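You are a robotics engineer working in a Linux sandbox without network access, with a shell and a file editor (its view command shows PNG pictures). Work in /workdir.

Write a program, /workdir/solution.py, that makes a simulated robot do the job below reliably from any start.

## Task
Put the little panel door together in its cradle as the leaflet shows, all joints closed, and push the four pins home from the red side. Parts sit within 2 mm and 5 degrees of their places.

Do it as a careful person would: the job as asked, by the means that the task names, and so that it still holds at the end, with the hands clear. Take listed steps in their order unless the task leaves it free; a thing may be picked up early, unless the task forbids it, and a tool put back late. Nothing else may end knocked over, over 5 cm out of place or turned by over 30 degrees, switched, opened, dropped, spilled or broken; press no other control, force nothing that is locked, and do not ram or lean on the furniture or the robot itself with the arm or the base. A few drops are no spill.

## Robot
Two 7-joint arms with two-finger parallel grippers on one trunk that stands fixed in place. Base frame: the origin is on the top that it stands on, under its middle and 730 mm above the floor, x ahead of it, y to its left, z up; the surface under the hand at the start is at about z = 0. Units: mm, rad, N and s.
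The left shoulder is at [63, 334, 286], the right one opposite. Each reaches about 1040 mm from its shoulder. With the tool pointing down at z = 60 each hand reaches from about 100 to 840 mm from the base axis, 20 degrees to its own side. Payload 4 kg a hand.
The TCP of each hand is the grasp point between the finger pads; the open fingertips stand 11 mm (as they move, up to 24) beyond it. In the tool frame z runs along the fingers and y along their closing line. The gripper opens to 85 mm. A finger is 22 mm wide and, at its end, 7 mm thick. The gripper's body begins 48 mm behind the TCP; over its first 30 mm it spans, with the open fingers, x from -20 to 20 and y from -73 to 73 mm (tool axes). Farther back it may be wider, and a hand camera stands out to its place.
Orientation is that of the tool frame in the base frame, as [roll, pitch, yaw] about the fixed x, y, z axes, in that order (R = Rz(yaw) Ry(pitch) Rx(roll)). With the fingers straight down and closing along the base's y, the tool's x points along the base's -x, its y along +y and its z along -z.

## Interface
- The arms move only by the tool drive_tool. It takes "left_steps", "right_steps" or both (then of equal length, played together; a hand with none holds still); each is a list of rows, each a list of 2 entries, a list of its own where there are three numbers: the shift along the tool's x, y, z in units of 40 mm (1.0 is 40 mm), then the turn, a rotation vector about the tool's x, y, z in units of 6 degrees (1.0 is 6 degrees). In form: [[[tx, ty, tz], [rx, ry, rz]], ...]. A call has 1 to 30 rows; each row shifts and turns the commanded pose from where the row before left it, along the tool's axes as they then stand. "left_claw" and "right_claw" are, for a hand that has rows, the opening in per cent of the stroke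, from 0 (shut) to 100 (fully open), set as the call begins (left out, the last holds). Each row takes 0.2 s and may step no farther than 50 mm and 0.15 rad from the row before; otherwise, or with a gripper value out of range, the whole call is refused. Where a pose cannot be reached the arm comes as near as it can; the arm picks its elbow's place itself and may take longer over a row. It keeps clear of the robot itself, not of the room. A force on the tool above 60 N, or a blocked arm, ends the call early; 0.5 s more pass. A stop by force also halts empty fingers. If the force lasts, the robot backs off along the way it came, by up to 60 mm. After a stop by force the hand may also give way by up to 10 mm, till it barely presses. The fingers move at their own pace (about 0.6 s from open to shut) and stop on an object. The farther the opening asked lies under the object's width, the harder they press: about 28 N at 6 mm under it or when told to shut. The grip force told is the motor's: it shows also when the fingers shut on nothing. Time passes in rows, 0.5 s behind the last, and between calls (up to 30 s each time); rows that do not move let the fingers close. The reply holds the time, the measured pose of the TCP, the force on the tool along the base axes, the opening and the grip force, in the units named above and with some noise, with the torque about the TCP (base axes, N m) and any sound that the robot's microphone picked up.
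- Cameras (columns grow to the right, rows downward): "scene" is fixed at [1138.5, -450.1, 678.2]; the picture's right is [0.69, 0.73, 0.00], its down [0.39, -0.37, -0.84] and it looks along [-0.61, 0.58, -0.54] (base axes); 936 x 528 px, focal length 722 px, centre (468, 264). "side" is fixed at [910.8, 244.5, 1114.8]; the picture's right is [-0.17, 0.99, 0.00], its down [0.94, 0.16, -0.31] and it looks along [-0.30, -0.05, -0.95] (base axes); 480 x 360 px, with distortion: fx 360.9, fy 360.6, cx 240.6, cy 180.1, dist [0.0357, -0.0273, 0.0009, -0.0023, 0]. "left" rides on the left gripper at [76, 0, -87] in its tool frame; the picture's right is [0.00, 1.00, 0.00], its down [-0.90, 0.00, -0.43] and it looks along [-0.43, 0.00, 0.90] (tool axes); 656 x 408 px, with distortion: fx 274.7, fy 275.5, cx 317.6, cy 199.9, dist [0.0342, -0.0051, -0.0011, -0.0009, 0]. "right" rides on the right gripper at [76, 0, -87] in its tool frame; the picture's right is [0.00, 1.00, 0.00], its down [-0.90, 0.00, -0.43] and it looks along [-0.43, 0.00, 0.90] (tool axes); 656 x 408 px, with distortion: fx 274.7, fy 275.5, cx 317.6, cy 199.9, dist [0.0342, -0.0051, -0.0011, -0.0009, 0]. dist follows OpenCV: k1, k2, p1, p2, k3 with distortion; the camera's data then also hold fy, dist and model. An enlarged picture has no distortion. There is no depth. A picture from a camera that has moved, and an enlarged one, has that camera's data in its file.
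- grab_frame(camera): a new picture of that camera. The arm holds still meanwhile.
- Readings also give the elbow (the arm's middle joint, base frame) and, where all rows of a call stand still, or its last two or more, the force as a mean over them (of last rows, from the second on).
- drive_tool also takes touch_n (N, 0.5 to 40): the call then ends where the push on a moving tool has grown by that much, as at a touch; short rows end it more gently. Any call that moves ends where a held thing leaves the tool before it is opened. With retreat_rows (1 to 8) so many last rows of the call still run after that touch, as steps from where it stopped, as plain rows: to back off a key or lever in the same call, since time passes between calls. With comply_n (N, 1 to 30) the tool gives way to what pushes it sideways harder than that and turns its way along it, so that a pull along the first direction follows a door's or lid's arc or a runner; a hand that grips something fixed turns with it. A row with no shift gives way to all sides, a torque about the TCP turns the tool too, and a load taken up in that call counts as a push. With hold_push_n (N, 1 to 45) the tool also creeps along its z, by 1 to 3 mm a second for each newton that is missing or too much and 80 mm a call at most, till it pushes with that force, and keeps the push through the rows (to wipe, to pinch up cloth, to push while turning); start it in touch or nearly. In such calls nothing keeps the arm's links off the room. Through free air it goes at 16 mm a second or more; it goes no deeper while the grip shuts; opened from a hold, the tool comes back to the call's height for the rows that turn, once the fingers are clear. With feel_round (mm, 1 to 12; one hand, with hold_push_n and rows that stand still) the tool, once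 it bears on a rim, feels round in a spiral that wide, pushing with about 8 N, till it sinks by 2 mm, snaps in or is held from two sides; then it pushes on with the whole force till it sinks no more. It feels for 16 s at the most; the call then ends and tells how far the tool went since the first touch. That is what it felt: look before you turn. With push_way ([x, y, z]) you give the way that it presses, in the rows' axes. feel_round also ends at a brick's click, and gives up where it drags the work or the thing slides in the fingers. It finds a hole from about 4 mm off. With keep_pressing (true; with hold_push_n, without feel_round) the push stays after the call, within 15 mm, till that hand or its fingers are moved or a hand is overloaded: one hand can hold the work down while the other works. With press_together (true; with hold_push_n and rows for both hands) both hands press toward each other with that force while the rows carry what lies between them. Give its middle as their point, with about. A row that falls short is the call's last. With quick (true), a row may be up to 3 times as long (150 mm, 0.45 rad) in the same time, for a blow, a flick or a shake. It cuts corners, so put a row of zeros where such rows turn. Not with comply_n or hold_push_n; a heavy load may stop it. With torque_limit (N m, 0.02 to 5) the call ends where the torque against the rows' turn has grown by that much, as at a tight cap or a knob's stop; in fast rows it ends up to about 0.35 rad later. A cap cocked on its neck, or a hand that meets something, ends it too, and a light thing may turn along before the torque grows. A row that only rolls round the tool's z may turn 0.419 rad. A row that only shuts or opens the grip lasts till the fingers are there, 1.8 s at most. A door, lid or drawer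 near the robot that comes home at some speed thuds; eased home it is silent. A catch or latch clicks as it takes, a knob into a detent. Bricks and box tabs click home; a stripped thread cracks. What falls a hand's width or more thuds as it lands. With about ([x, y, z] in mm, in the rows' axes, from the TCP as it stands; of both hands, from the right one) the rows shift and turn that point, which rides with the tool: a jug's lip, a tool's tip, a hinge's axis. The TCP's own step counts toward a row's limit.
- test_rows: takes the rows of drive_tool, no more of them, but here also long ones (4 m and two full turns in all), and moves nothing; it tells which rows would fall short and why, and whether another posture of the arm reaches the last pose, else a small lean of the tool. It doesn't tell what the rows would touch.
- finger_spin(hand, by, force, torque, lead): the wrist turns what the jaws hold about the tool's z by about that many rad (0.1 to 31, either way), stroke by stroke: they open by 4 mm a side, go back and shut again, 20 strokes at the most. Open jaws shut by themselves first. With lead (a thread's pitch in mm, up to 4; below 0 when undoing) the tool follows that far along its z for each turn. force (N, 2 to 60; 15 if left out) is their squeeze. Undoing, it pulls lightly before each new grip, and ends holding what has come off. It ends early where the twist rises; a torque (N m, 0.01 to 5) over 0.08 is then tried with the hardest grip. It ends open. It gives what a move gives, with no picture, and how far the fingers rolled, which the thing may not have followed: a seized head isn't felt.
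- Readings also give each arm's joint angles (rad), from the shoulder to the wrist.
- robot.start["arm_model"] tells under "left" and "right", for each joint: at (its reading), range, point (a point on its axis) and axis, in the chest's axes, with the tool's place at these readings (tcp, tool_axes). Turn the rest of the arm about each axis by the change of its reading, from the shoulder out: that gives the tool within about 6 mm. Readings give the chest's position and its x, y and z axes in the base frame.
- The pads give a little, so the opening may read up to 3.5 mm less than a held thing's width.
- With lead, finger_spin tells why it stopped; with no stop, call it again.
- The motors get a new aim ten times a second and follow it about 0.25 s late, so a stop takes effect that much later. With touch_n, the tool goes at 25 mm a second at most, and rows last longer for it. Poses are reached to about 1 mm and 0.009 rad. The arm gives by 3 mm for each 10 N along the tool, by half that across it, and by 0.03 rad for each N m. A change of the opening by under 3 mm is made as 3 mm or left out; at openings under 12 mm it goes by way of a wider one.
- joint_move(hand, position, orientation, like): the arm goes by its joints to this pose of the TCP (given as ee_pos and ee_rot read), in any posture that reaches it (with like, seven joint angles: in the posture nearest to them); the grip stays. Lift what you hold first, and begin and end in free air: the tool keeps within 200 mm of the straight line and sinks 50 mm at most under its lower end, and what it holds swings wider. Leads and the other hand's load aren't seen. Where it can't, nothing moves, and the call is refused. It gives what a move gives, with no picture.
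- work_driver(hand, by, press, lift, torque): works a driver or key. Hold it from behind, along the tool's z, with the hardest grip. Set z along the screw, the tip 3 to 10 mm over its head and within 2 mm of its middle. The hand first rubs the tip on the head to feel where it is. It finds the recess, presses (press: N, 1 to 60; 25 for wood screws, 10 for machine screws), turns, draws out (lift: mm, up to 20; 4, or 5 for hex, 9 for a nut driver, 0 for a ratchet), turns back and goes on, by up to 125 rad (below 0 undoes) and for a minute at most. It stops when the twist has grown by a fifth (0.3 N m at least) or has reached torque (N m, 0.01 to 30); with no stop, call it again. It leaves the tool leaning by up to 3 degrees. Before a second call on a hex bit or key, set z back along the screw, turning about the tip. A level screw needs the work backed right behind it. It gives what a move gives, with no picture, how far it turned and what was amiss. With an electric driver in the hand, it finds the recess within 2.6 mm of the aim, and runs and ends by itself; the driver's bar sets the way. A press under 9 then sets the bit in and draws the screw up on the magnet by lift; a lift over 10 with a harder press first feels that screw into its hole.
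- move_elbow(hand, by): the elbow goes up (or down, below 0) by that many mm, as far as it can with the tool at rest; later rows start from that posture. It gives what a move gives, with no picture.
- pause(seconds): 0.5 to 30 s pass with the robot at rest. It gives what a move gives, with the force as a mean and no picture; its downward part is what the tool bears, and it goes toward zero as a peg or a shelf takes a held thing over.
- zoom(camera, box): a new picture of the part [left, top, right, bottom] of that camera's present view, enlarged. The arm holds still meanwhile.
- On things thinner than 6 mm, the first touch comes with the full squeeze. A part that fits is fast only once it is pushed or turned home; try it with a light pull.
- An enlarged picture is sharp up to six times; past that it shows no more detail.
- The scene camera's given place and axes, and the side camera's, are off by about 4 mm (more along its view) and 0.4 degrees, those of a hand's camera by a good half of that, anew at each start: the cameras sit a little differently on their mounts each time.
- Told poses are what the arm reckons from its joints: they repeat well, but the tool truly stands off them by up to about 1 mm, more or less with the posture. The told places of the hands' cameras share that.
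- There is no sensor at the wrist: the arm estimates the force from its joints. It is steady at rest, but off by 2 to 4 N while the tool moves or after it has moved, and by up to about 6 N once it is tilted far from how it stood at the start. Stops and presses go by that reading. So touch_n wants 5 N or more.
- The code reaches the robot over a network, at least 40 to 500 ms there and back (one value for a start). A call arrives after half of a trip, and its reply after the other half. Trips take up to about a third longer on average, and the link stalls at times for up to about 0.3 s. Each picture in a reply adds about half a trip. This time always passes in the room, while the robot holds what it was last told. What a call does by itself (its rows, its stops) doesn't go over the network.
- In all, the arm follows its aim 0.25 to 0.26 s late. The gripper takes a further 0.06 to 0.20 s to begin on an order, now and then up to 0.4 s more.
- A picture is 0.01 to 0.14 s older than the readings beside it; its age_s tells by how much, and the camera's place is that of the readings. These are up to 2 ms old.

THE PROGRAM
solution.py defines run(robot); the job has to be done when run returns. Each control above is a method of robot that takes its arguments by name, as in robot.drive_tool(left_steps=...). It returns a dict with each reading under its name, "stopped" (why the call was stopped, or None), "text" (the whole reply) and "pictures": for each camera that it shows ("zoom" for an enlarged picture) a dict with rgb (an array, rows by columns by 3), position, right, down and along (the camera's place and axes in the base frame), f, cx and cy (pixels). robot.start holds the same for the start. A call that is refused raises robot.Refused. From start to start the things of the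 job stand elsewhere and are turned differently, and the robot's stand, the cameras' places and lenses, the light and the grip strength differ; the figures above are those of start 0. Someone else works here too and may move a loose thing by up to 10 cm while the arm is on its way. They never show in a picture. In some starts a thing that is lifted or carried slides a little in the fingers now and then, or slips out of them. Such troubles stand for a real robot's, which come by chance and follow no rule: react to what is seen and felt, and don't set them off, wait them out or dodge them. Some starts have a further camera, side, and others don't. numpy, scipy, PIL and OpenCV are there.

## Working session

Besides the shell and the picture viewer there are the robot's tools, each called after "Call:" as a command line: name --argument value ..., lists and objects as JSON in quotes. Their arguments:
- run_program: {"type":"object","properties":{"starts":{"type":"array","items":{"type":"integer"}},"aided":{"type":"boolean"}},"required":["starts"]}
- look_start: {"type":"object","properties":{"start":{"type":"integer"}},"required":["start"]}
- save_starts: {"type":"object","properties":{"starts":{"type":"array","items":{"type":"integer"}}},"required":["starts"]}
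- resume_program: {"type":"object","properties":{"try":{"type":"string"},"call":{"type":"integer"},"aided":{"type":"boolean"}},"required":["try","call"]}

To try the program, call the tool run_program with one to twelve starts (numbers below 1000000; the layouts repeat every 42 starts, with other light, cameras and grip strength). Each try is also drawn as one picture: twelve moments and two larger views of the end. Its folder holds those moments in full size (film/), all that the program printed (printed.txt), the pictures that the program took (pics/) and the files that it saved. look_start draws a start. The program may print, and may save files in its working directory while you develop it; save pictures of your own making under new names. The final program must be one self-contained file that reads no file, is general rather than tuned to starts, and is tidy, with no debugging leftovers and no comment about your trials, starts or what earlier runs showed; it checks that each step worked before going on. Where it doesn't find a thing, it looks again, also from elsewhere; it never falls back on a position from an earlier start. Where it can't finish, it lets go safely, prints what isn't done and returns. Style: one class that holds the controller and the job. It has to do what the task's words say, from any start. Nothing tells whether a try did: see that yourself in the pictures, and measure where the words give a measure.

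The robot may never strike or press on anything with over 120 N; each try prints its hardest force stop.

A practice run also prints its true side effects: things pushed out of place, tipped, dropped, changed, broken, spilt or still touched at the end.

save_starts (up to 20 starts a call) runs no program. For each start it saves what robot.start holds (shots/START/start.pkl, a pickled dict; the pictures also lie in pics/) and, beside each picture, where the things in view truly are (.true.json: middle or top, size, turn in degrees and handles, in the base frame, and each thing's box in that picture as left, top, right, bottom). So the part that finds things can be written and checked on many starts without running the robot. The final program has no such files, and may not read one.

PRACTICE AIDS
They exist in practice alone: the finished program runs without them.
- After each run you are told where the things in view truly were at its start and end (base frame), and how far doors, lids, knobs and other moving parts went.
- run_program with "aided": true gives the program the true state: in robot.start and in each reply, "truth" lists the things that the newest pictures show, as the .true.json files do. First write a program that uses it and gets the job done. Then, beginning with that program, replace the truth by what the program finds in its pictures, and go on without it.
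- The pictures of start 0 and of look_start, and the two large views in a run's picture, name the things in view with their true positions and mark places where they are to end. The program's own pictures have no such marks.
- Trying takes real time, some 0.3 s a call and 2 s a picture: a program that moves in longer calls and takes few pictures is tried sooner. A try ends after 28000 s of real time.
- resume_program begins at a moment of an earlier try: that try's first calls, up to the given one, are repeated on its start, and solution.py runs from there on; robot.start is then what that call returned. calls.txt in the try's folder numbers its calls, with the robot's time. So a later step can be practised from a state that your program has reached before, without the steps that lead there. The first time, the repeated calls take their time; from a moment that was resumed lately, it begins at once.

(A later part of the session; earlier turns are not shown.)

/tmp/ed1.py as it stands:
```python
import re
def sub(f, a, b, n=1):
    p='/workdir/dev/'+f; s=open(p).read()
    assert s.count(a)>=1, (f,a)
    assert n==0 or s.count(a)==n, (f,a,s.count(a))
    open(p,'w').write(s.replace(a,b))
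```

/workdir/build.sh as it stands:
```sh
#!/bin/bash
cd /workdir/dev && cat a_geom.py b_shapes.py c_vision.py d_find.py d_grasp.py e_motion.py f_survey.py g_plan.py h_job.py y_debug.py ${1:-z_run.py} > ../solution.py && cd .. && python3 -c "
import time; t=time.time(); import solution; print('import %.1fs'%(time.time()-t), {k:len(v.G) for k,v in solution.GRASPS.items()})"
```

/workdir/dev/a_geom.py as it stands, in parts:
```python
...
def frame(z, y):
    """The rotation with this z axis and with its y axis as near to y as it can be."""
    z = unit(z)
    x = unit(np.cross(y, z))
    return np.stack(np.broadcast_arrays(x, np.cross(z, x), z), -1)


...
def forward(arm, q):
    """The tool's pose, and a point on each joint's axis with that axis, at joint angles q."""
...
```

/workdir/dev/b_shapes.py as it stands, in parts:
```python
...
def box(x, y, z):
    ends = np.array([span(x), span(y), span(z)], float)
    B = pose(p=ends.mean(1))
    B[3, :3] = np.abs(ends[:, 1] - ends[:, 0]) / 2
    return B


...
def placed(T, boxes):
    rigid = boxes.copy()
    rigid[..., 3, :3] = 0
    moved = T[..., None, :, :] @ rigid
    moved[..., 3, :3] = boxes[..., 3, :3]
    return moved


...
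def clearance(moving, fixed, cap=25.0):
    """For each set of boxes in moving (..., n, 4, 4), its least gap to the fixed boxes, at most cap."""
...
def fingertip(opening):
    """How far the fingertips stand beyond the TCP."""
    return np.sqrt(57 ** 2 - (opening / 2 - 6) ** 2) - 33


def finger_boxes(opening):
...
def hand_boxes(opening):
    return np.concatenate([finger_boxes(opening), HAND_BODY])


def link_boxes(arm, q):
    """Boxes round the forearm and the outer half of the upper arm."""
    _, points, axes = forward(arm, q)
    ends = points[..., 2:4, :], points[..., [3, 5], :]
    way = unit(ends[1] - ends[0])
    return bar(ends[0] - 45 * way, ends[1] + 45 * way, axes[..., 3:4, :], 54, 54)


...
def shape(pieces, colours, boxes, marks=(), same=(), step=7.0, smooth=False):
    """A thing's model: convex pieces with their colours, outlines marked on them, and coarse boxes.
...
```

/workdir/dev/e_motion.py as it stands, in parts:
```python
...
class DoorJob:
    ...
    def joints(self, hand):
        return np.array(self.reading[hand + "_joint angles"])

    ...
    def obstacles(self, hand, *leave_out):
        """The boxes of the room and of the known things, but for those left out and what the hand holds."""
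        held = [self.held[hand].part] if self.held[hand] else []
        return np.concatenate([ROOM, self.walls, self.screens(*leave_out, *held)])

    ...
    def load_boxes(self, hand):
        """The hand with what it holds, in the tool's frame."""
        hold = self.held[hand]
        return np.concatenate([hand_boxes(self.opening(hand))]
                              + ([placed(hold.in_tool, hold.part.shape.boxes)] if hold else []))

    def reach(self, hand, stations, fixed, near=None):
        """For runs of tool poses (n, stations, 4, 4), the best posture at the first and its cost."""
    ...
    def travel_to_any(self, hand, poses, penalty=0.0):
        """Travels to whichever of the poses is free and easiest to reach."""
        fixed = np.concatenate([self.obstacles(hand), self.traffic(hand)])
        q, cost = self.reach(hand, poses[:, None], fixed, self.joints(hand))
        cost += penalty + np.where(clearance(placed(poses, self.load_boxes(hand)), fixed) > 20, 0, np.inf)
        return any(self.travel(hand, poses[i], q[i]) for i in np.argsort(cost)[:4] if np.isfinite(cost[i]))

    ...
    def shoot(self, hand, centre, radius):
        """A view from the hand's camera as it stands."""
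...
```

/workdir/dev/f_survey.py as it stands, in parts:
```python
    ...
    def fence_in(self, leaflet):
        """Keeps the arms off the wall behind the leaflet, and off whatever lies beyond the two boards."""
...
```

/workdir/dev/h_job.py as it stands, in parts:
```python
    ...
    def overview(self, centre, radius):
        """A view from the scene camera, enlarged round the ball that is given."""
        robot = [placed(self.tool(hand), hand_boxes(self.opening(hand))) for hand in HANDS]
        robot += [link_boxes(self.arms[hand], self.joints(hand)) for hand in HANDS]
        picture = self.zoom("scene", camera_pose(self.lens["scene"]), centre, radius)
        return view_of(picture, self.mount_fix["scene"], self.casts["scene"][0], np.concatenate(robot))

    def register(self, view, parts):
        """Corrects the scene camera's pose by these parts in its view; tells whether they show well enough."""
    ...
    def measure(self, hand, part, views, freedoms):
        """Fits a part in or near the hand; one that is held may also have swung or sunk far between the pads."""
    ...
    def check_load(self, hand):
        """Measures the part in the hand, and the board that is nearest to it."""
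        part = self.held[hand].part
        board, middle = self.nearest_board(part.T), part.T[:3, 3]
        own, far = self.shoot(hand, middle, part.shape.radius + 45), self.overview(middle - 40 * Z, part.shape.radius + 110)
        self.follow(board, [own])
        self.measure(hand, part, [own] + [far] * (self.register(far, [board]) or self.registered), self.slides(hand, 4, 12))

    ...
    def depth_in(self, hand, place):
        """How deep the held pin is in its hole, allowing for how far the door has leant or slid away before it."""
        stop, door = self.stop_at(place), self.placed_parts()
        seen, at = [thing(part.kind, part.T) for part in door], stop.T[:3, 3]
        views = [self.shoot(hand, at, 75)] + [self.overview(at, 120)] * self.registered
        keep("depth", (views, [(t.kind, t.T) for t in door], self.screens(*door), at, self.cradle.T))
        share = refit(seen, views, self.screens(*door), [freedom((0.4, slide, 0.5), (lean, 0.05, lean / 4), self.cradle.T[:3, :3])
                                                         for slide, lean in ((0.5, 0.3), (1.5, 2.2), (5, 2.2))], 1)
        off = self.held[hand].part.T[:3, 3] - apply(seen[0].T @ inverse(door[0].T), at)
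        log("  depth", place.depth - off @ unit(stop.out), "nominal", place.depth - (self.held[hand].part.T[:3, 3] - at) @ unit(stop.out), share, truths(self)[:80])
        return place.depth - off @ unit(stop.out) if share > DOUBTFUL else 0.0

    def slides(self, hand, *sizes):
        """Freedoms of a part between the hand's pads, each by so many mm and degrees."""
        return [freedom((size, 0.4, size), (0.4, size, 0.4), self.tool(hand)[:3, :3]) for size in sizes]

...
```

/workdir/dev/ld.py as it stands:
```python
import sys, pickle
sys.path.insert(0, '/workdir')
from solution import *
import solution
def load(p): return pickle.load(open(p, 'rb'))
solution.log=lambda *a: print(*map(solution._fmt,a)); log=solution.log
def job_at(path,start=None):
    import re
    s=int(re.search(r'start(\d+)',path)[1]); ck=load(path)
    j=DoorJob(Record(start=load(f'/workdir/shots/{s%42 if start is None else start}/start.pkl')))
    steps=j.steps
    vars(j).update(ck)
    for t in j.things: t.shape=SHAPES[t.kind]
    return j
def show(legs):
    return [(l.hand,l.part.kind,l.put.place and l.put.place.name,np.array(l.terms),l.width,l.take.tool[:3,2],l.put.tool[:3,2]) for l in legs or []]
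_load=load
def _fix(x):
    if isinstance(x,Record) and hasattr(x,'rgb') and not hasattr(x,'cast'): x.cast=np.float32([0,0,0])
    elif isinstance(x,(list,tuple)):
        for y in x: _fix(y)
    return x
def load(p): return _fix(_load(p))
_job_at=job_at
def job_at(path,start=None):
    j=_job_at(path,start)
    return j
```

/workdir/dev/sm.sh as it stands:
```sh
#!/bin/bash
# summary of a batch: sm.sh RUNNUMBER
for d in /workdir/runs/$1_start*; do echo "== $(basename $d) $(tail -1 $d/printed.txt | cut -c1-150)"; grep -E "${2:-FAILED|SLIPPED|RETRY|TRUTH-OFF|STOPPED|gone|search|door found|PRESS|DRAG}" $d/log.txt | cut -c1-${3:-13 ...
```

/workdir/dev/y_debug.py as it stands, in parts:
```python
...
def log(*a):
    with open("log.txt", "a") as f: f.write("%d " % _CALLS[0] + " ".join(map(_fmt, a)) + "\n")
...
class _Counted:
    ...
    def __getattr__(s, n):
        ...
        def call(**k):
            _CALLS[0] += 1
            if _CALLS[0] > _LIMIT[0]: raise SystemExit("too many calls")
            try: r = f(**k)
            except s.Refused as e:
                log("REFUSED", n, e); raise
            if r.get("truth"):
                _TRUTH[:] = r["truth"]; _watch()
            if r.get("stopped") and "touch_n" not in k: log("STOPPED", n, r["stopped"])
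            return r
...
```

```bash
cd /workdir && python3 - <<'E'
exec(open('/tmp/ed1.py').read())
sub('h_job.py','''        self.measure(hand, part, [own] + [far] * (self.register(far, [board]) or self.registered), self.slides(hand, 4, 12))''',
'''        views = [own, far] if self.register(far, [board]) or self.registered else [own]
        self.measure(hand, part, views, self.slides(hand, 4, 12))''')
sub('h_job.py','''        views = [self.shoot(hand, at, 75)] + [self.overview(at, 120)] * self.registered
''','''        views = [self.shoot(hand, at, 75)] + ([self.overview(at, 120)] if self.registered else [])
''')
sub('y_debug.py','''            if r.get("stopped") and''','''            if n == "joint_move":
                h = k["hand"]; off = np.abs(np.array(r[h + "_joint angles"]) - k["like"]).max()
                if off > 0.1: log("POSTURE", h, off, np.array(k["like"]), np.array(r[h + "_joint angles"]), r["text"][:200].replace("\\n", " "))
            if r.get("stopped") and''')
E
./build.sh; cd dev; cat > rt3.py <<'E'
from ld import *
j=job_at('/workdir/runs/033_start50/ck_207.pkl'); j.fence_in(next(t for t in j.things if t.kind=='leaflet'))
hand='left'; arm=j.arms[hand]; j.reading['left_opening']=0.0
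start=j.joints(hand); goal=np.array([-0.3,1.1,-0.4,0.4,-0.4,1.1,-0.2])
q=np.linspace(start,goal,15); T=forward(arm,q)[0]
print(np.c_[q,T[:,:3,3],T[:,:3,2],clearance(placed(T,j.load_boxes(hand)),j.obstacles(hand)),clearance(link_boxes(arm,q),j.obstacles(hand))])
for t in j.things: print(t.kind,t.T[:3,3])
print(arm.limits.T)
E
python3 rt3.py; grep -c refused ../runs/03[0-3]_start*/log.txt | grep -v ':0'; grep -h -A1 REFUSED ../runs/03[0-3]_start*/log.txt | cut -c1-200 | head -40
```

```text
import 2.8s {'stile': 752, 'end rail': 1092, 'centre rail': 546, 'panel': 104, 'pin': 712}
[[ -0.12   0.83  -0.32   1.41   0.97   0.51   1.16 781.28 348.73 138.3    0.55   0.17  -0.82 -11.69  25.  ]
 [ -0.13   0.85  -0.33   1.34   0.87   0.55   1.06 792.12 357.02 142.66   0.54   0.16  -0.83 -11.87  25.  ]
 [ -0.15   0.87  -0.33   1.27   0.77   0.6    0.97 801.99 363.   146.91   0.52   0.15  -0.84  -8.55  25.  ]
 [ -0.16   0.88  -0.34   1.2    0.68   0.64   0.87 811.3  366.61 151.43   0.51   0.13  -0.85  -4.79  25.  ]
 [ -0.17   0.9   -0.35   1.12   0.58   0.68   0.77 820.39 367.94 156.62   0.49   0.1   -0.86   5.77  25.  ]
 [ -0.19   0.92  -0.35   1.05   0.48   0.72   0.67 829.53 367.13 162.92   0.49   0.05  -0.87  14.11  25.  ]
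 [ -0.2    0.94  -0.36   0.98   0.38   0.76   0.58 838.9  364.43 170.77   0.48   0.    -0.88  19.02  25.  ]
 [ -0.21   0.96  -0.36   0.91   0.28   0.81   0.48 848.6  360.17 180.59   0.49  -0.05  -0.87  25.    25.  ]
 [ -0.22   0.98  -0.37   0.83   0.19   0.85   0.38 858.58 354.73 192.75   0.49  -0.12  -0.86  25.    25.  ]
 [ -0.24   1.    -0.37   0.76   0.09   0.89   0.29 868.74 348.55 207.57   0.5   -0.18  -0.84  25.    25.  ]
 [ -0.25   1.02  -0.38   0.69  -0.01   0.93   0.19 878.83 342.08 225.29   0.52  -0.25  -0.82  25.    25.  ]
 [ -0.26   1.04  -0.38   0.62  -0.11   0.97   0.09 888.53 335.77 246.05   0.54  -0.33  -0.78  25.    25.  ]
 [ -0.27   1.06  -0.39   0.54  -0.2    1.02  -0.01 897.45 330.07 269.88   0.56  -0.4   -0.73  25.    25.  ]
 [ -0.29   1.08  -0.39   0.47  -0.3    1.06  -0.1  905.11 325.36 296.72   0.58  -0.46  -0.67  25.    25.  ]
 [ -0.3    1.1   -0.4    0.4   -0.4    1.1   -0.2  911.02 322.   326.37   0.6   -0.53  -0.6   25.    25.  ]]
cradle [522.27  98.72  -1.47]
leaflet [324.51 321.     0.83]
rail board [747.03 295.89  -0.81]
stile board [ 300.75 -122.9    -0.64]
stile [522.09  97.98  56.54]
stile [ 311.49 -112.44   26.32]
pin [ 371.11 -215.69   15.56]
pin [ 323.19 -301.45   15.29]
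pin [ 392.04 -130.65   15.76]
pin [105.26 -88.49   8.64]
panel [776.44 323.38  76.92]
panel [798.85 201.45  76.96]
end rail [540.22 -17.73 133.36]
centre rail [522.06  97.85 133.54]
end rail [848.72 347.34  16.47]
[[-3.05 -2.2  -3.05  0.03 -3.05 -2.04 -3.05]
 [ 3.05  2.2   3.05  2.53  3.05  2.04  3.05]]
../runs/030_start11/log.txt:1
../runs/030_start16/log.txt:2
../runs/030_start20/log.txt:1
../runs/030_start21/log.txt:1
../runs/030_start23/log.txt:2
../runs/031_start0/log.txt:1
../runs/031_start20/log.txt:1
../runs/031_start44/log.txt:1
../runs/031_start45/log.txt:1
../runs/031_start46/log.txt:2
../runs/031_start9/log.txt:1
../runs/032_start42/log.txt:1
../runs/032_start44/log.txt:1
../runs/032_start49/log.txt:1
../runs/032_start53/log.txt:1
../runs/032_start54/log.txt:1
../runs/032_start55/log.txt:1
../runs/033_start50/log.txt:1
../runs/033_start59/log.txt:2
../runs/033_start64/log.txt:2
170 REFUSED joint_move it found no way there; nothing moved
170 refused left [-0.9 0.8 0.0 1.6 -0.4 1.2 -0.5] [-0.8 0.5 -0.4 2.1 -0.9 1.2 2.4] [393.2 557.0 90.2] [417.8 236.5 246.0]
--
419 REFUSED joint_move it found no way there; nothing moved
419 refused right [0.0 1.0 -0.0 1.5 -1.4 1.0 2.4] [0.5 0.8 -0.0 1.6 -0.8 0.9 -1.7] [665.2 -53.5 102.7] [453.3 80.3 108.6]
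--
548 REFUSED joint_move it found no way there; nothing moved
548 refused right [0.4 1.0 0.0 1.0 0.2 1.4 -0.1] [0.6 0.7 -0.0 1.3 0.2 0.6 -2.4] [603.8 -200.0 90.7] [673.0 63.3 224.0]
--
224 REFUSED joint_move it found no way there; nothing moved
224 refused right [0.0 0.7 -0.1 1.3 -1.0 1.4 1.9] [0.8 1.1 -0.2 1.4 -2.1 1.2 2.6] [547.9 -0.3 336.6] [335.3 397.9 247.8]
--
255 REFUSED joint_move it found no way there; nothing moved
255 refused right [0.9 1.3 -0.0 0.8 -1.3 0.6 1.7] [1.0 0.8 -0.0 1.0 0.5 1.0 1.9] [463.9 471.7 116.3] [569.4 181.5 264.9]
--
231 REFUSED joint_move it found no way there; nothing moved
231 refused right [1.1 1.1 -0.2 0.7 0.8 0.9 -0.3] [1.1 1.1 -0.3 0.8 1.1 1.2 1.5] [537.1 379.1 177.5] [489.0 297.6 191.6]
--
525 REFUSED joint_move it found no way there; nothing moved
525 refused right [-0.0 0.6 0.8 2.3 -1.8 1.5 -2.4] [0.5 1.3 0.0 0.5 -1.1 1.3 -0.1] [560.2 -345.7 242.2] [599.0 278.8 214.8]
--
148 REFUSED joint_move it found no way there; nothing moved
148 refused left [-0.2 0.5 0.4 1.7 -0.0 1.2 -2.6] [0.7 0.8 0.3 1.5 0.7 1.5 0.9] [402.5 529.3 173.9] [545.1 339.9 231.0]
--
257 REFUSED joint_move it found no way there; nothing moved
257 refused right [0.0 0.7 -0.1 1.3 -1.0 1.4 1.9] [0.8 1.1 -0.2 1.4 -2.1 1.2 2.6] [547.1 -0.1 337.0] [334.9 397.5 248.9]
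--
383 REFUSED joint_move it found no way there; nothing moved
383 refused left [0.6 0.4 0.3 2.2 0.6 0.2 -1.1] [0.8 0.0 0.5 2.3 1.6 0.8 -2.4] [492.0 222.6 137.9] [515.5 409.0 355.7]
--
467 REFUSED joint_move it found no way there; nothing moved
467 refused right [0.2 0.9 -0.0 1.2 0.0 1.1 1.2] [0.1 1.1 0.0 0.7 -0.8 1.8 -0.8] [650.3 -195.6 90.8] [620.9 -77.6 208.2]
--
270 REFUSED joint_move it found no way there; nothing moved
270 refused right [0.8 1.2 -0.0 1.2 1.1 -0.8 -0.6] [1.0 0.5 -0.0 1.6 0.8 0.2 0.5] [463.5 406.2 111.2] [443.6 259.8 303.4]
--
585 REFUSED joint_move it found no way there; nothing moved
585 refused left [-0.3 0.5 0.2 1.5 0.2 1.3 -0.5] [-0.4 0.8 -0.0 1.7 -0.7 1.0 -2.0] [432.3 618.3 240.6] [556.7 330.7 84.3]
--
355 REFUSED joint_move it found no way there; nothing moved
```

```bash
cd /workdir && python3 - <<'E'
exec(open('/tmp/ed1.py').read())
sub('e_motion.py','''        """The hand with what it holds, in the tool's frame."""
        hold = self.held[hand]
        return np.concatenate([hand_boxes(self.opening(hand))]
                              + ([placed(hold.in_tool, hold.part.shape.boxes)] if hold else []))
''','''        """The hand with what it holds, or else with the space in which its fingers close, in the tool's frame."""
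        hold, opening = self.held[hand], self.opening(hand)
        load = placed(hold.in_tool, hold.part.shape.boxes) if hold else [box(11, opening / 2 + 1, (-48, fingertip(0)))]
        return np.concatenate([hand_boxes(opening), load])
''')
sub('e_motion.py','''        """Travels to whichever of the poses is free and easiest to reach."""
''','''        """Travels to whichever of the poses is easiest to reach and leaves the fingers room to open and shut."""
''')
sub('e_motion.py','''        cost += penalty + np.where(clearance(placed(poses, self.load_boxes(hand)), fixed) > 20, 0, np.inf)
''','''        room = np.minimum(clearance(placed(poses, self.load_boxes(hand)), fixed) - 20,
                          clearance(placed(poses, finger_boxes(85)), fixed, 3))
        cost += penalty + np.where(room > 0, 0, np.inf)
''')
E
./build.sh; dev/sm.sh 033 "FAILED|SLIPPED|RETRY|TRUTH-OFF|STOPPED|gone|search|door found|PRESS|DRAG|wide|board found" 150 12 | grep -v Traceback
```

```text
import 1.6s {'stile': 752, 'end rail': 1092, 'centre rail': 546, 'panel': 104, 'pin': 712}
== 033_start50 TypeError: can't multiply sequence by non-int of type 'numpy.bool'
188 search left [847.8 347.5 0.0] Counter({'rail': 1})
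189 TRUTH-OFF oak end rail [848.0 346.0 18.0] 168.00 90 425.63
207 DRAG end rail [848.7 347.3 25.5] [-22.5 39.0 0.0] 0.00 -7.30
210 TRUTH-OFF oak end rail [843.0 433.0 18.0] -96.00 90 85.87
210 TRUTH-OFF raised walnut panel [993.0 399.0 78.0] 146.00 0 229.39
210 TRUTH-OFF raised walnut panel [875.0 362.0 90.0] 146.00 2 106.66
211 TRUTH-OFF oak end rail [836.0 403.0 18.0] -76.00 90 57.12
211 TRUTH-OFF raised walnut panel [989.0 423.0 78.0] 166.00 0 234.75
211 TRUTH-OFF raised walnut panel [952.0 305.0 233.0] -164.00 45 235.63
212 TRUTH-OFF oak end rail [835.0 391.0 18.0] -75.00 90 45.80
212 TRUTH-OFF raised walnut panel [988.0 413.0 78.0] 168.00 0 229.76
212 TRUTH-OFF raised walnut panel [889.0 305.0 63.0] -163.00 66 114.90
== 033_start52 TypeError: can't multiply sequence by non-int of type 'numpy.bool'
52 TRUTH-OFF drawbore pin [560.0 -250.0 17.0] 9.00 116 22.48
== 033_start57 TypeError: can't multiply sequence by non-int of type 'numpy.bool'
== 033_start58 TypeError: can't multiply sequence by non-int of type 'numpy.bool'
== 033_start59 TypeError: can't multiply sequence by non-int of type 'numpy.bool'
97 RETRY bottom stile
== 033_start60 TypeError: can't multiply sequence by non-int of type 'numpy.bool'
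89 FAILED stile
== 033_start61 TypeError: can't multiply sequence by non-int of type 'numpy.bool'
99 RETRY bottom stile
== 033_start62 TypeError: can't multiply sequence by non-int of type 'numpy.bool'
== 033_start63 TypeError: can't multiply sequence by non-int of type 'numpy.bool'
95 RETRY bottom stile
== 033_start64 TypeError: can't multiply sequence by non-int of type 'numpy.bool'
143 TRUTH-OFF oak centre rail [716.0 223.0 37.0] -54.00 71 11.52
169 TRUTH-OFF oak centre rail [713.0 226.0 36.0] -55.00 74 11.89
170 TRUTH-OFF raised walnut panel [674.0 108.0 78.0] 39.00 0 11.20
170 TRUTH-OFF raised walnut panel [676.0 231.0 78.0] 39.00 0 11.85
== 033_start65 TypeError: can't multiply sequence by non-int of type 'numpy.bool'
== 033_start66 The door is assembled and pinned.
281   wide 0.64 0.75 [-1.1 0.8 -1.0][0.2 -1.6 -0.8]
479 TRUTH-OFF drawbore pin [656.0 -139.0 17.0] 51.00 90 39.47
480 TRUTH-OFF drawbore pin [633.0 -115.0 17.0] 50.00 90 338.99
480 FAILED pin
480 search right [685.2 -165.4 0.0] Counter({'pin': 1})
523 TRUTH-OFF oak stile [535.0 208.0 211.0] -4.00 177 9.38
526 TRUTH-OFF oak stile [535.0 209.0 211.0] -4.00 177 8.39
529 TRUTH-OFF drawbore pin [654.0 231.0 203.0] 177.00 97 8.14
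535 PRESS first upper pin left 11.23 [2.1 2.1 0.0 0.0 0.0 0.0 0.1 0.0 0.5 0.0 3.5 1.0] [0.4 -0.9 0.0]
543 TRUTH-OFF oak stile [535.0 211.0 211.0] -5.00 178 7.80
543 TRUTH-OFF drawbore pin [653.0 223.0 204.0] 176.00 95 9.68
546 TRUTH-OFF drawbore pin [654.0 229.0 203.0] 177.00 97 8.21
```

```bash
cd /workdir && cat dev/f_survey.py
```

```text
    def looks_round(self, hand, centre, radius, distance, lean, headings):
        """Pictures of a place from these compass headings, each leaning that many degrees off the vertical."""
        ways = [turn(h * DEG * Z) @ (np.sin(lean * DEG), 0, np.cos(lean * DEG)) for h in headings]
        return [view for view in (self.look(hand, centre, radius, distance, way) for way in ways) if view]

    def screens(self, *leave_out):
        return boxes_of([t for t in self.things if not among(t, leave_out)])

    def nearer_hand(self, point):
        return min(HANDS, key=lambda hand: np.linalg.norm(point - self.arms[hand].shoulder))

    def use(self, hand):
        """Gets the other hand out of this one's way."""
        self.park(other_hand(hand))

    # ------------------------------------------------------------ the survey

    def find_landmarks(self):
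        """Finds the cradle, the two boards and the leaflet in wide pictures."""
        rounds = [("left", (560, 480), (540, 180), (380, 250)), ("right", (520, -110), (290, -170)),
                  ("left", (700, 300), (450, 650), (450, 0)), ("right", (450, 60), (600, -300), (200, -350))]
        found, views = {}, {hand: [] for hand in HANDS}
        for number, (hand, *spots) in enumerate(rounds):
            self.use(hand)
            views[hand] += [v for v in (self.look(hand, np.r_[spot, 0], 900, 500) for spot in spots) if v]
            for kind in LANDMARK_EDGES:
                if kind not in found and (kind != "stile board" or number and "rail board" in found):
                    best = find_standing(kind, views[hand], list(found.values()))
                    log(kind, hand, vars(best).get("share"), best.score)
                    if best.score > 5 - number / 2 and best.share > 0.45:
                        found[kind] = best
            if len(found) == len(LANDMARK_EDGES):
                return found
        raise Stuck("cannot find the " + " or the ".join(set(LANDMARK_EDGES) - set(found)))

    def align_camera(self, hand, mark):
        """Finds how the camera truly sits on the hand, from pictures of a landmark at three rolls of the wrist."""
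        poses = pose(pointing_down(np.arange(12) * 30 * DEG), mark.T[:3, 3] + 270 * Z)
        rolls, views = postures(self.arms[hand], poses, 0)[0][:, 6], []
        for roll in np.array([2.3, 0.2, -1.9]) * np.sign(self.joints(hand)[6]):
            if self.travel_to_any(hand, poses, 3 * np.abs(rolls - roll)):
                views.append(self.shoot(hand, mark.T[:3, 3] + 30 * Z, 170))
        if len(views) < 3:
            views += self.looks_round(hand, mark.T[:3, 3] + 30 * Z, 170, 330, 25, (90, 180, 270))
        options = [thing(mark.kind, mark.T @ pose(turn(angle * Z))) for angle in (0, np.pi)]
        for option in options:
            option.fix = calibrate(option, views, self.screens(mark))
            for view in views:
                view.T = view.told @ option.fix
            option.share = edge_support([option], views, self.screens(mark))[0]
        best = max(options, key=lambda option: option.share)
        log("calibrated", hand, [o.share for o in options], best.fix[:3, 3])
        mark.T, self.mount_fix[hand] = best.T, best.fix
        for view in views:
            view.T = view.told @ best.fix
        return views

    def inspect(self, hand, part, views):
        """Looks at a stile or rail till it is clear what it is and where its groove lies; tells whether that is news."""
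        grooved, plain = part.T[:3, 2 if part.kind == "stile" else 0], part.T[:3, 1]
        side = unit((grooved if abs(grooved[2]) < 0.75 else plain) * (1, 1, 0))
        side *= np.sign(side @ (self.arms[hand].shoulder - part.T[:3, 3]))
        ways = [sign * side + slant * np.cross(Z, side) + rise * Z
                for rise, slant in ((1.1, 0.3), (1.4, -0.8), (1.4, 0.9)) for sign in (1, -1)]
        views = list(views) if part.kind == "stile" else []
        while True:
            best, lead = identify(part, views, self.screens(part))
            log("identify", best.kind, best.T[:3, 3], best.T[:3, 2], lead, len(views))
            if lead > 1.2 and len(views) > 1 or not ways:
                break
            view = self.look(hand, part.T[:3, 3], part.shape.radius + 20, 230, ways.pop(0))
            if view:
                views.append(view)
                fit([part], views, self.screens(part), loose(part, 1.5, 1.5))
        return lead > 0.3 and revise(part, best)

    def missing(self):
        """How many of each family of parts are still to be found."""
        lack = Counter(family(place.kind) for step in self.steps for place in step)
        return lack - Counter(family(t.kind) for t in self.things)

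    def nearest_board(self, T):
        return min(self.boards, key=lambda board: apart(board.T, T)[0])

    def in_hand(self, part):
        return any(hold and hold.part is part for hold in self.held.values())

    def forget(self, part):
        self.things = [t for t in self.things if t is not part or self.in_hand(part)]

    def follow(self, board, views):
        """Keeps track of a board that may have been shifted, and of the parts on it."""
        seen, screens = thing(board.kind, board.T), self.screens(board)
        group = [board] + [part for part in self.loose_parts() if not self.in_hand(part)
                           and (np.abs(apply(inverse(board.T), part.T[:3, 3])) < board.shape.boxes[0, 3, :3])[:2].all()]
        share, amount = edge_support([board], views, screens)
        if share < 0.55 and amount > 60 and refit([seen], views, screens, NUDGED, 0.6) < DOUBTFUL and amount > 150:
            seen = find_standing(board.kind, views, [t for t in self.things if not among(t, group)])
            log("board found", vars(seen).get("T"), seen.score)
            if seen.score < 4 or apart(seen.T, board.T)[0] > 160:
                return
        log("  board", step_to(board.T, seen.T), edge_support([seen], views, screens))
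        nudge(group, step_to(board.T, seen.T))

    def update(self, hand, views, centre, families):
        """Forgets the loose parts that the views show to be gone, and finds missing ones of these families."""
        self.follow(self.nearest_board(pose(p=centre)), views)
        for part in [part for part in self.loose_parts() if np.linalg.norm(part.T[:3, 3] - centre) < 220]:
            seen, screens = thing(part.kind, part.T), self.screens(part)
            if refit([seen], views, screens, [loose(part, 2, 2)]) < 0.3 and edge_support([part], views, screens)[1] > 40:
                log("gone", part.kind, part.T[:3, 3])
                self.forget(part)
                families = [*families, family(part.kind)]
        before = len(self.things)
        for name in ("panel", "stile", "rail", "pin"):
            if name == "panel" and name in families and self.missing()[name]:
                self.things += find_panels(self.boards[1], views, self.things)
            lack = self.missing()[name] * (name in families)
            if lack and name == "pin":
                self.things += find_pins(lack, views, self.things, centre)
            elif lack:
                self.things += find_wooden("end rail" if name == "rail" else name, lack, views, self.things, centre, 450)
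        self.unknown_height = LYING
        for part in self.things[before:]:
            log("found", part.kind, part.T[:3, 3], part.share, part.amount, part.colour)
            if family(part.kind) in ("stile", "rail"):
                self.inspect(hand, part, views)

    def search(self, near, families, most=20, views=None):
        """Looks for missing parts round near and then further afield; tells whether any turned up."""
        start, end = (board.T[:3, 3] for board in self.boards)
        side = 190 * unit(np.cross(Z, end - start))
        spots = [start + along * (end - start) + across * side
                 for along, across in product(np.linspace(-0.25, 1.25, 6), (-1, 0, 1))]
        near, lack = near * (1, 1, 0), self.missing().total()
        spots = sorted((s for s in spots if np.linalg.norm(s - near) > 90), key=lambda s: np.linalg.norm(s - near))
        views = views or {hand: [] for hand in HANDS}
        for spot in [near, *spots][:most]:
            if not set(families) & set(self.missing()):
                break
            hand, self.unknown_height = self.nearer_hand(spot), UPRIGHT
            log("search", hand, spot, self.missing())
            self.use(hand)
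            if self.opening(hand) < 80:
                self.set_opening(hand, 85)
            more = self.looks_round(hand, spot + 15 * Z, 190, 340, 25, range(30, 360, 72 if spot is near else 120))
            views[hand] = (views[hand] + more)[-9:]
            keep("search", (views[hand], [(t.kind, t.T) for t in self.things], spot))
            self.update(hand, views[hand], spot, families)
        return self.missing().total() < lack

    def fence_in(self, leaflet):
        """Keeps the arms off the wall behind the leaflet, and off whatever lies beyond the two boards."""
        start, end = (board.T[:3, 3] for board in self.boards)
        along, back = unit(end - start), leaflet.T[:3, 1]
        axes = np.array([back, np.cross(Z, along), *(board.T[:3, k] for board in self.boards for k in (0, 1))])
        back = unit(np.round(0.7 * axes @ back) @ axes * (1, 1, 0))
        self.walls = np.array([wall(leaflet.T[:3, 3], back, 310), wall(start, -along, 400, TALLEST),
                               wall(end, along, 400, TALLEST)])

    def survey(self):
        """Finds everything that the job needs."""
        for hand in HANDS:
            self.move(hand, shifted(self.tool(hand), max(0, 340 - self.tool(hand)[2, 3]) * Z))
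        marks = self.find_landmarks()
        self.things, self.cradle = list(marks.values()), marks["cradle"]
        self.boards = marks["stile board"], marks["rail board"]
        self.fence_in(marks["leaflet"])
        for hand, mark, board, families in (("right", self.boards[0], self.boards[0], ("stile", "pin")),
                                            ("left", self.cradle, self.boards[1], ("panel", "rail"))):
            self.unknown_height = UPRIGHT
            self.use(hand)
            self.align_camera(hand, mark)
            views = self.looks_round(hand, board.T[:3, 3] + 15 * Z, 265, 410, 23, range(0, 360, 60))
            fit([board], views, self.screens(board), STANDING)
            refit([marks["leaflet"]], views, self.screens(marks["leaflet"]), [STANDING])
            keep("board", (views, [(t.kind, t.T) for t in self.things]))
            self.update(hand, views, board.T[:3, 3], families)
            self.search(board.T[:3, 3], families, 5, {hand: views, other_hand(hand): []})

    def find_door(self, hand):
        """Finds the cradle anew, with all that stands in it."""
        door, middle = [self.cradle, *self.placed_parts()], self.cradle.T[:3, 3]
        self.move(hand, shifted(self.tool(hand), 90 * Z))
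        self.unknown_height = TALLEST
        views = self.looks_round(hand, middle, 330, 520, 18, (0, 120, 240)) + [self.overview(middle, 330)]
        self.unknown_height = LYING
        found = find_standing("cradle", views, [t for t in self.things if not among(t, door)])
        log("door found", vars(found).get("T"), found.score, vars(found).get("share"))
        if found.score < 4:
            raise Stuck("cannot find the cradle again")
        nudge(door, step_to(self.cradle.T, found.T))
```

```bash
cd /workdir && awk '$1>=60' runs/033_start60/log.txt | grep -v identify | cut -c1-220; echo; awk '$1>=128' runs/033_start64/log.txt | grep -v identify | cut -c1-220; grep -n "found pin\|TRUTH" runs/033_start52/log.txt
```

```text
62 found centre rail [399.0 669.2 14.5] 0.59 353.24 0.64
71 CHECKPOINT survey 184.40
71 PLAN bottom stile ((left bottom stile [1.8 0.0 2.8] 18 [-0.0 0.0 -1.0] [-0.0 0.0 -1.0])) 0.80 184.40
75 hover stile [1.7 -1.3 1.1][0.0 -0.3 -0.0] 0.74 225.60 0.86
77     advance True 0.45 [0.0 1.7 -1.0] 41.20
78 hover stile [-0.5 0.0 1.3][0.2 -0.1 -0.0] 0.89 220.82 0.79
82     advance True 0.27 [-0.1 0.6 0.4] 41.20
83 closed [0.1 -0.2 -0.2][-0.3 0.3 -0.1] 18.00 [-0.2 0.8 0.5]
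89   door [-0.4 -0.4 -0.1][-0.0 -0.0 0.0] (0.72 144.64) False
89   scene [-7.1 5.0 -4.7][0.7 0.4 -0.0] 0.67 317.86
89   part [4.1 -2.6 4.3][-0.9 -0.6 0.0] ((0.86 184.06) (0.82 111.33))
89   room -2.62
89 FAILED stile
89 CHECKPOINT bottom stile 215.60
89 PLAN bottom stile ((left None [0.0 0.0 0.0] 18 [0.0 0.0 -1.0] [-0.0 0.0 -1.0]) (left bottom stile [1.8 0.0 2.8] 18 [0.0 0.0 -1.0] [-0.0 0.0 -1.0])) 0.80 215.60
93   board [-0.7 -3.7 0.9][-0.0 -0.0 0.0] (0.75 76.41)
93   scene [4.1 -1.6 12.4][-0.9 -0.1 -0.2] 0.86 236.71

131   door [0.2 -0.1 -0.1][0.0 -0.0 -0.0] (0.80 405.27) True
131   part [-2.3 -1.0 0.3][-0.3 -0.2 0.3] ((0.78 107.95) (0.80 90.99))
131   identity end rail 0.00 0.27
131   room 25.00
132     advance True 0.58 [-3.0 -0.6 3.1] 36.00
134   door [0.8 0.4 -0.5][-0.0 -0.0 -0.1] (0.89 114.69) False
134   scene [-1.0 -0.5 0.1][0.0 0.0 0.1] 0.80 409.15
134   part [0.5 0.8 -0.7][-0.3 0.1 0.1] ((0.79 106.54) (0.85 85.38))
138     advance True 0.50 [-3.0 -1.1 3.1] 36.00
139     advance True 0.58 [-2.8 -1.7 3.4] 36.00
140     advance False 6.57 [-2.6 -1.1 5.8] 36.00
142   door [-0.5 -0.4 -0.0][-0.1 -0.0 -0.1] (0.86 194.90) False
142   scene [0.0 0.3 -0.7][-0.0 0.1 0.0] 0.81 415.97
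142   part [0.2 -0.5 0.7][0.1 -0.2 -0.0] ((0.77 72.44) (0.86 87.91))
142   misfit -7 0.77
143 TRUTH-OFF oak centre rail [716.0 223.0 37.0] -54.00 71 11.52
146   door [-0.8 -1.0 -0.4][0.0 0.1 0.1] (0.84 334.37) False
146   scene [0.8 1.0 0.3][0.3 0.1 -0.2] 0.77 588.18
146   part [-0.3 -0.2 0.9][0.4 -0.7 -0.0] ((0.69 84.72) (0.83 118.11))
146 RESULT first end rail 0.77 0.89 ([0.9 0.9] [0.8 1.5]) st[1,-1,57]/0 ra[-116,0,134]/0
155 CHECKPOINT centre rail 347.00
155 PLAN centre rail ((right None [0.6 1.2 1.3] 18.00 [0.7 0.0 -0.7] [-0.6 0.6 -0.5]) (right second end rail [0.1 2.5 0.0] 36.00 [-0.8 0.2 -0.5] [0.3 0.4 -0.9])) 0.80 347.00
161 hover end rail [-1.0 -1.0 -0.3][-0.3 -0.1 -0.1] 0.91 82.15 0.75
163     advance True 0.50 [-1.0 0.5 2.4] 41.20
164 hover end rail [-0.1 -0.2 -0.2][-0.7 -0.1 0.0] 0.93 89.28 0.81
168     advance True 1.74 [-1.9 0.9 1.5] 41.20
169 TRUTH-OFF oak centre rail [713.0 226.0 36.0] -55.00 74 11.89
169 closed [-0.5 -0.0 -0.6][0.0 0.1 -0.5] 18.00 [0.3 0.8 2.2]
170 TRUTH-OFF raised walnut panel [674.0 108.0 78.0] 39.00 0 11.20
170 TRUTH-OFF raised walnut panel [676.0 231.0 78.0] 39.00 0 11.85
174   board [0.0 0.0 0.0][0.0 0.0 0.0] (0.60 27.38)
174   scene [1.7 -0.2 1.2][-0.2 -0.5 -0.1] 0.87 151.66
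11:32 found pin [674.7 -73.4 17.0] 0.76 119.27 0.69
12:32 found pin [588.0 -164.0 16.9] 0.76 111.36 0.70
13:32 found pin [410.5 -154.2 16.7] 0.76 106.60 0.50
14:32 found pin [562.7 -270.2 7.4] 0.69 96.29 0.64
23:52 TRUTH-OFF drawbore pin [560.0 -250.0 17.0] 9.00 116 22.48
```

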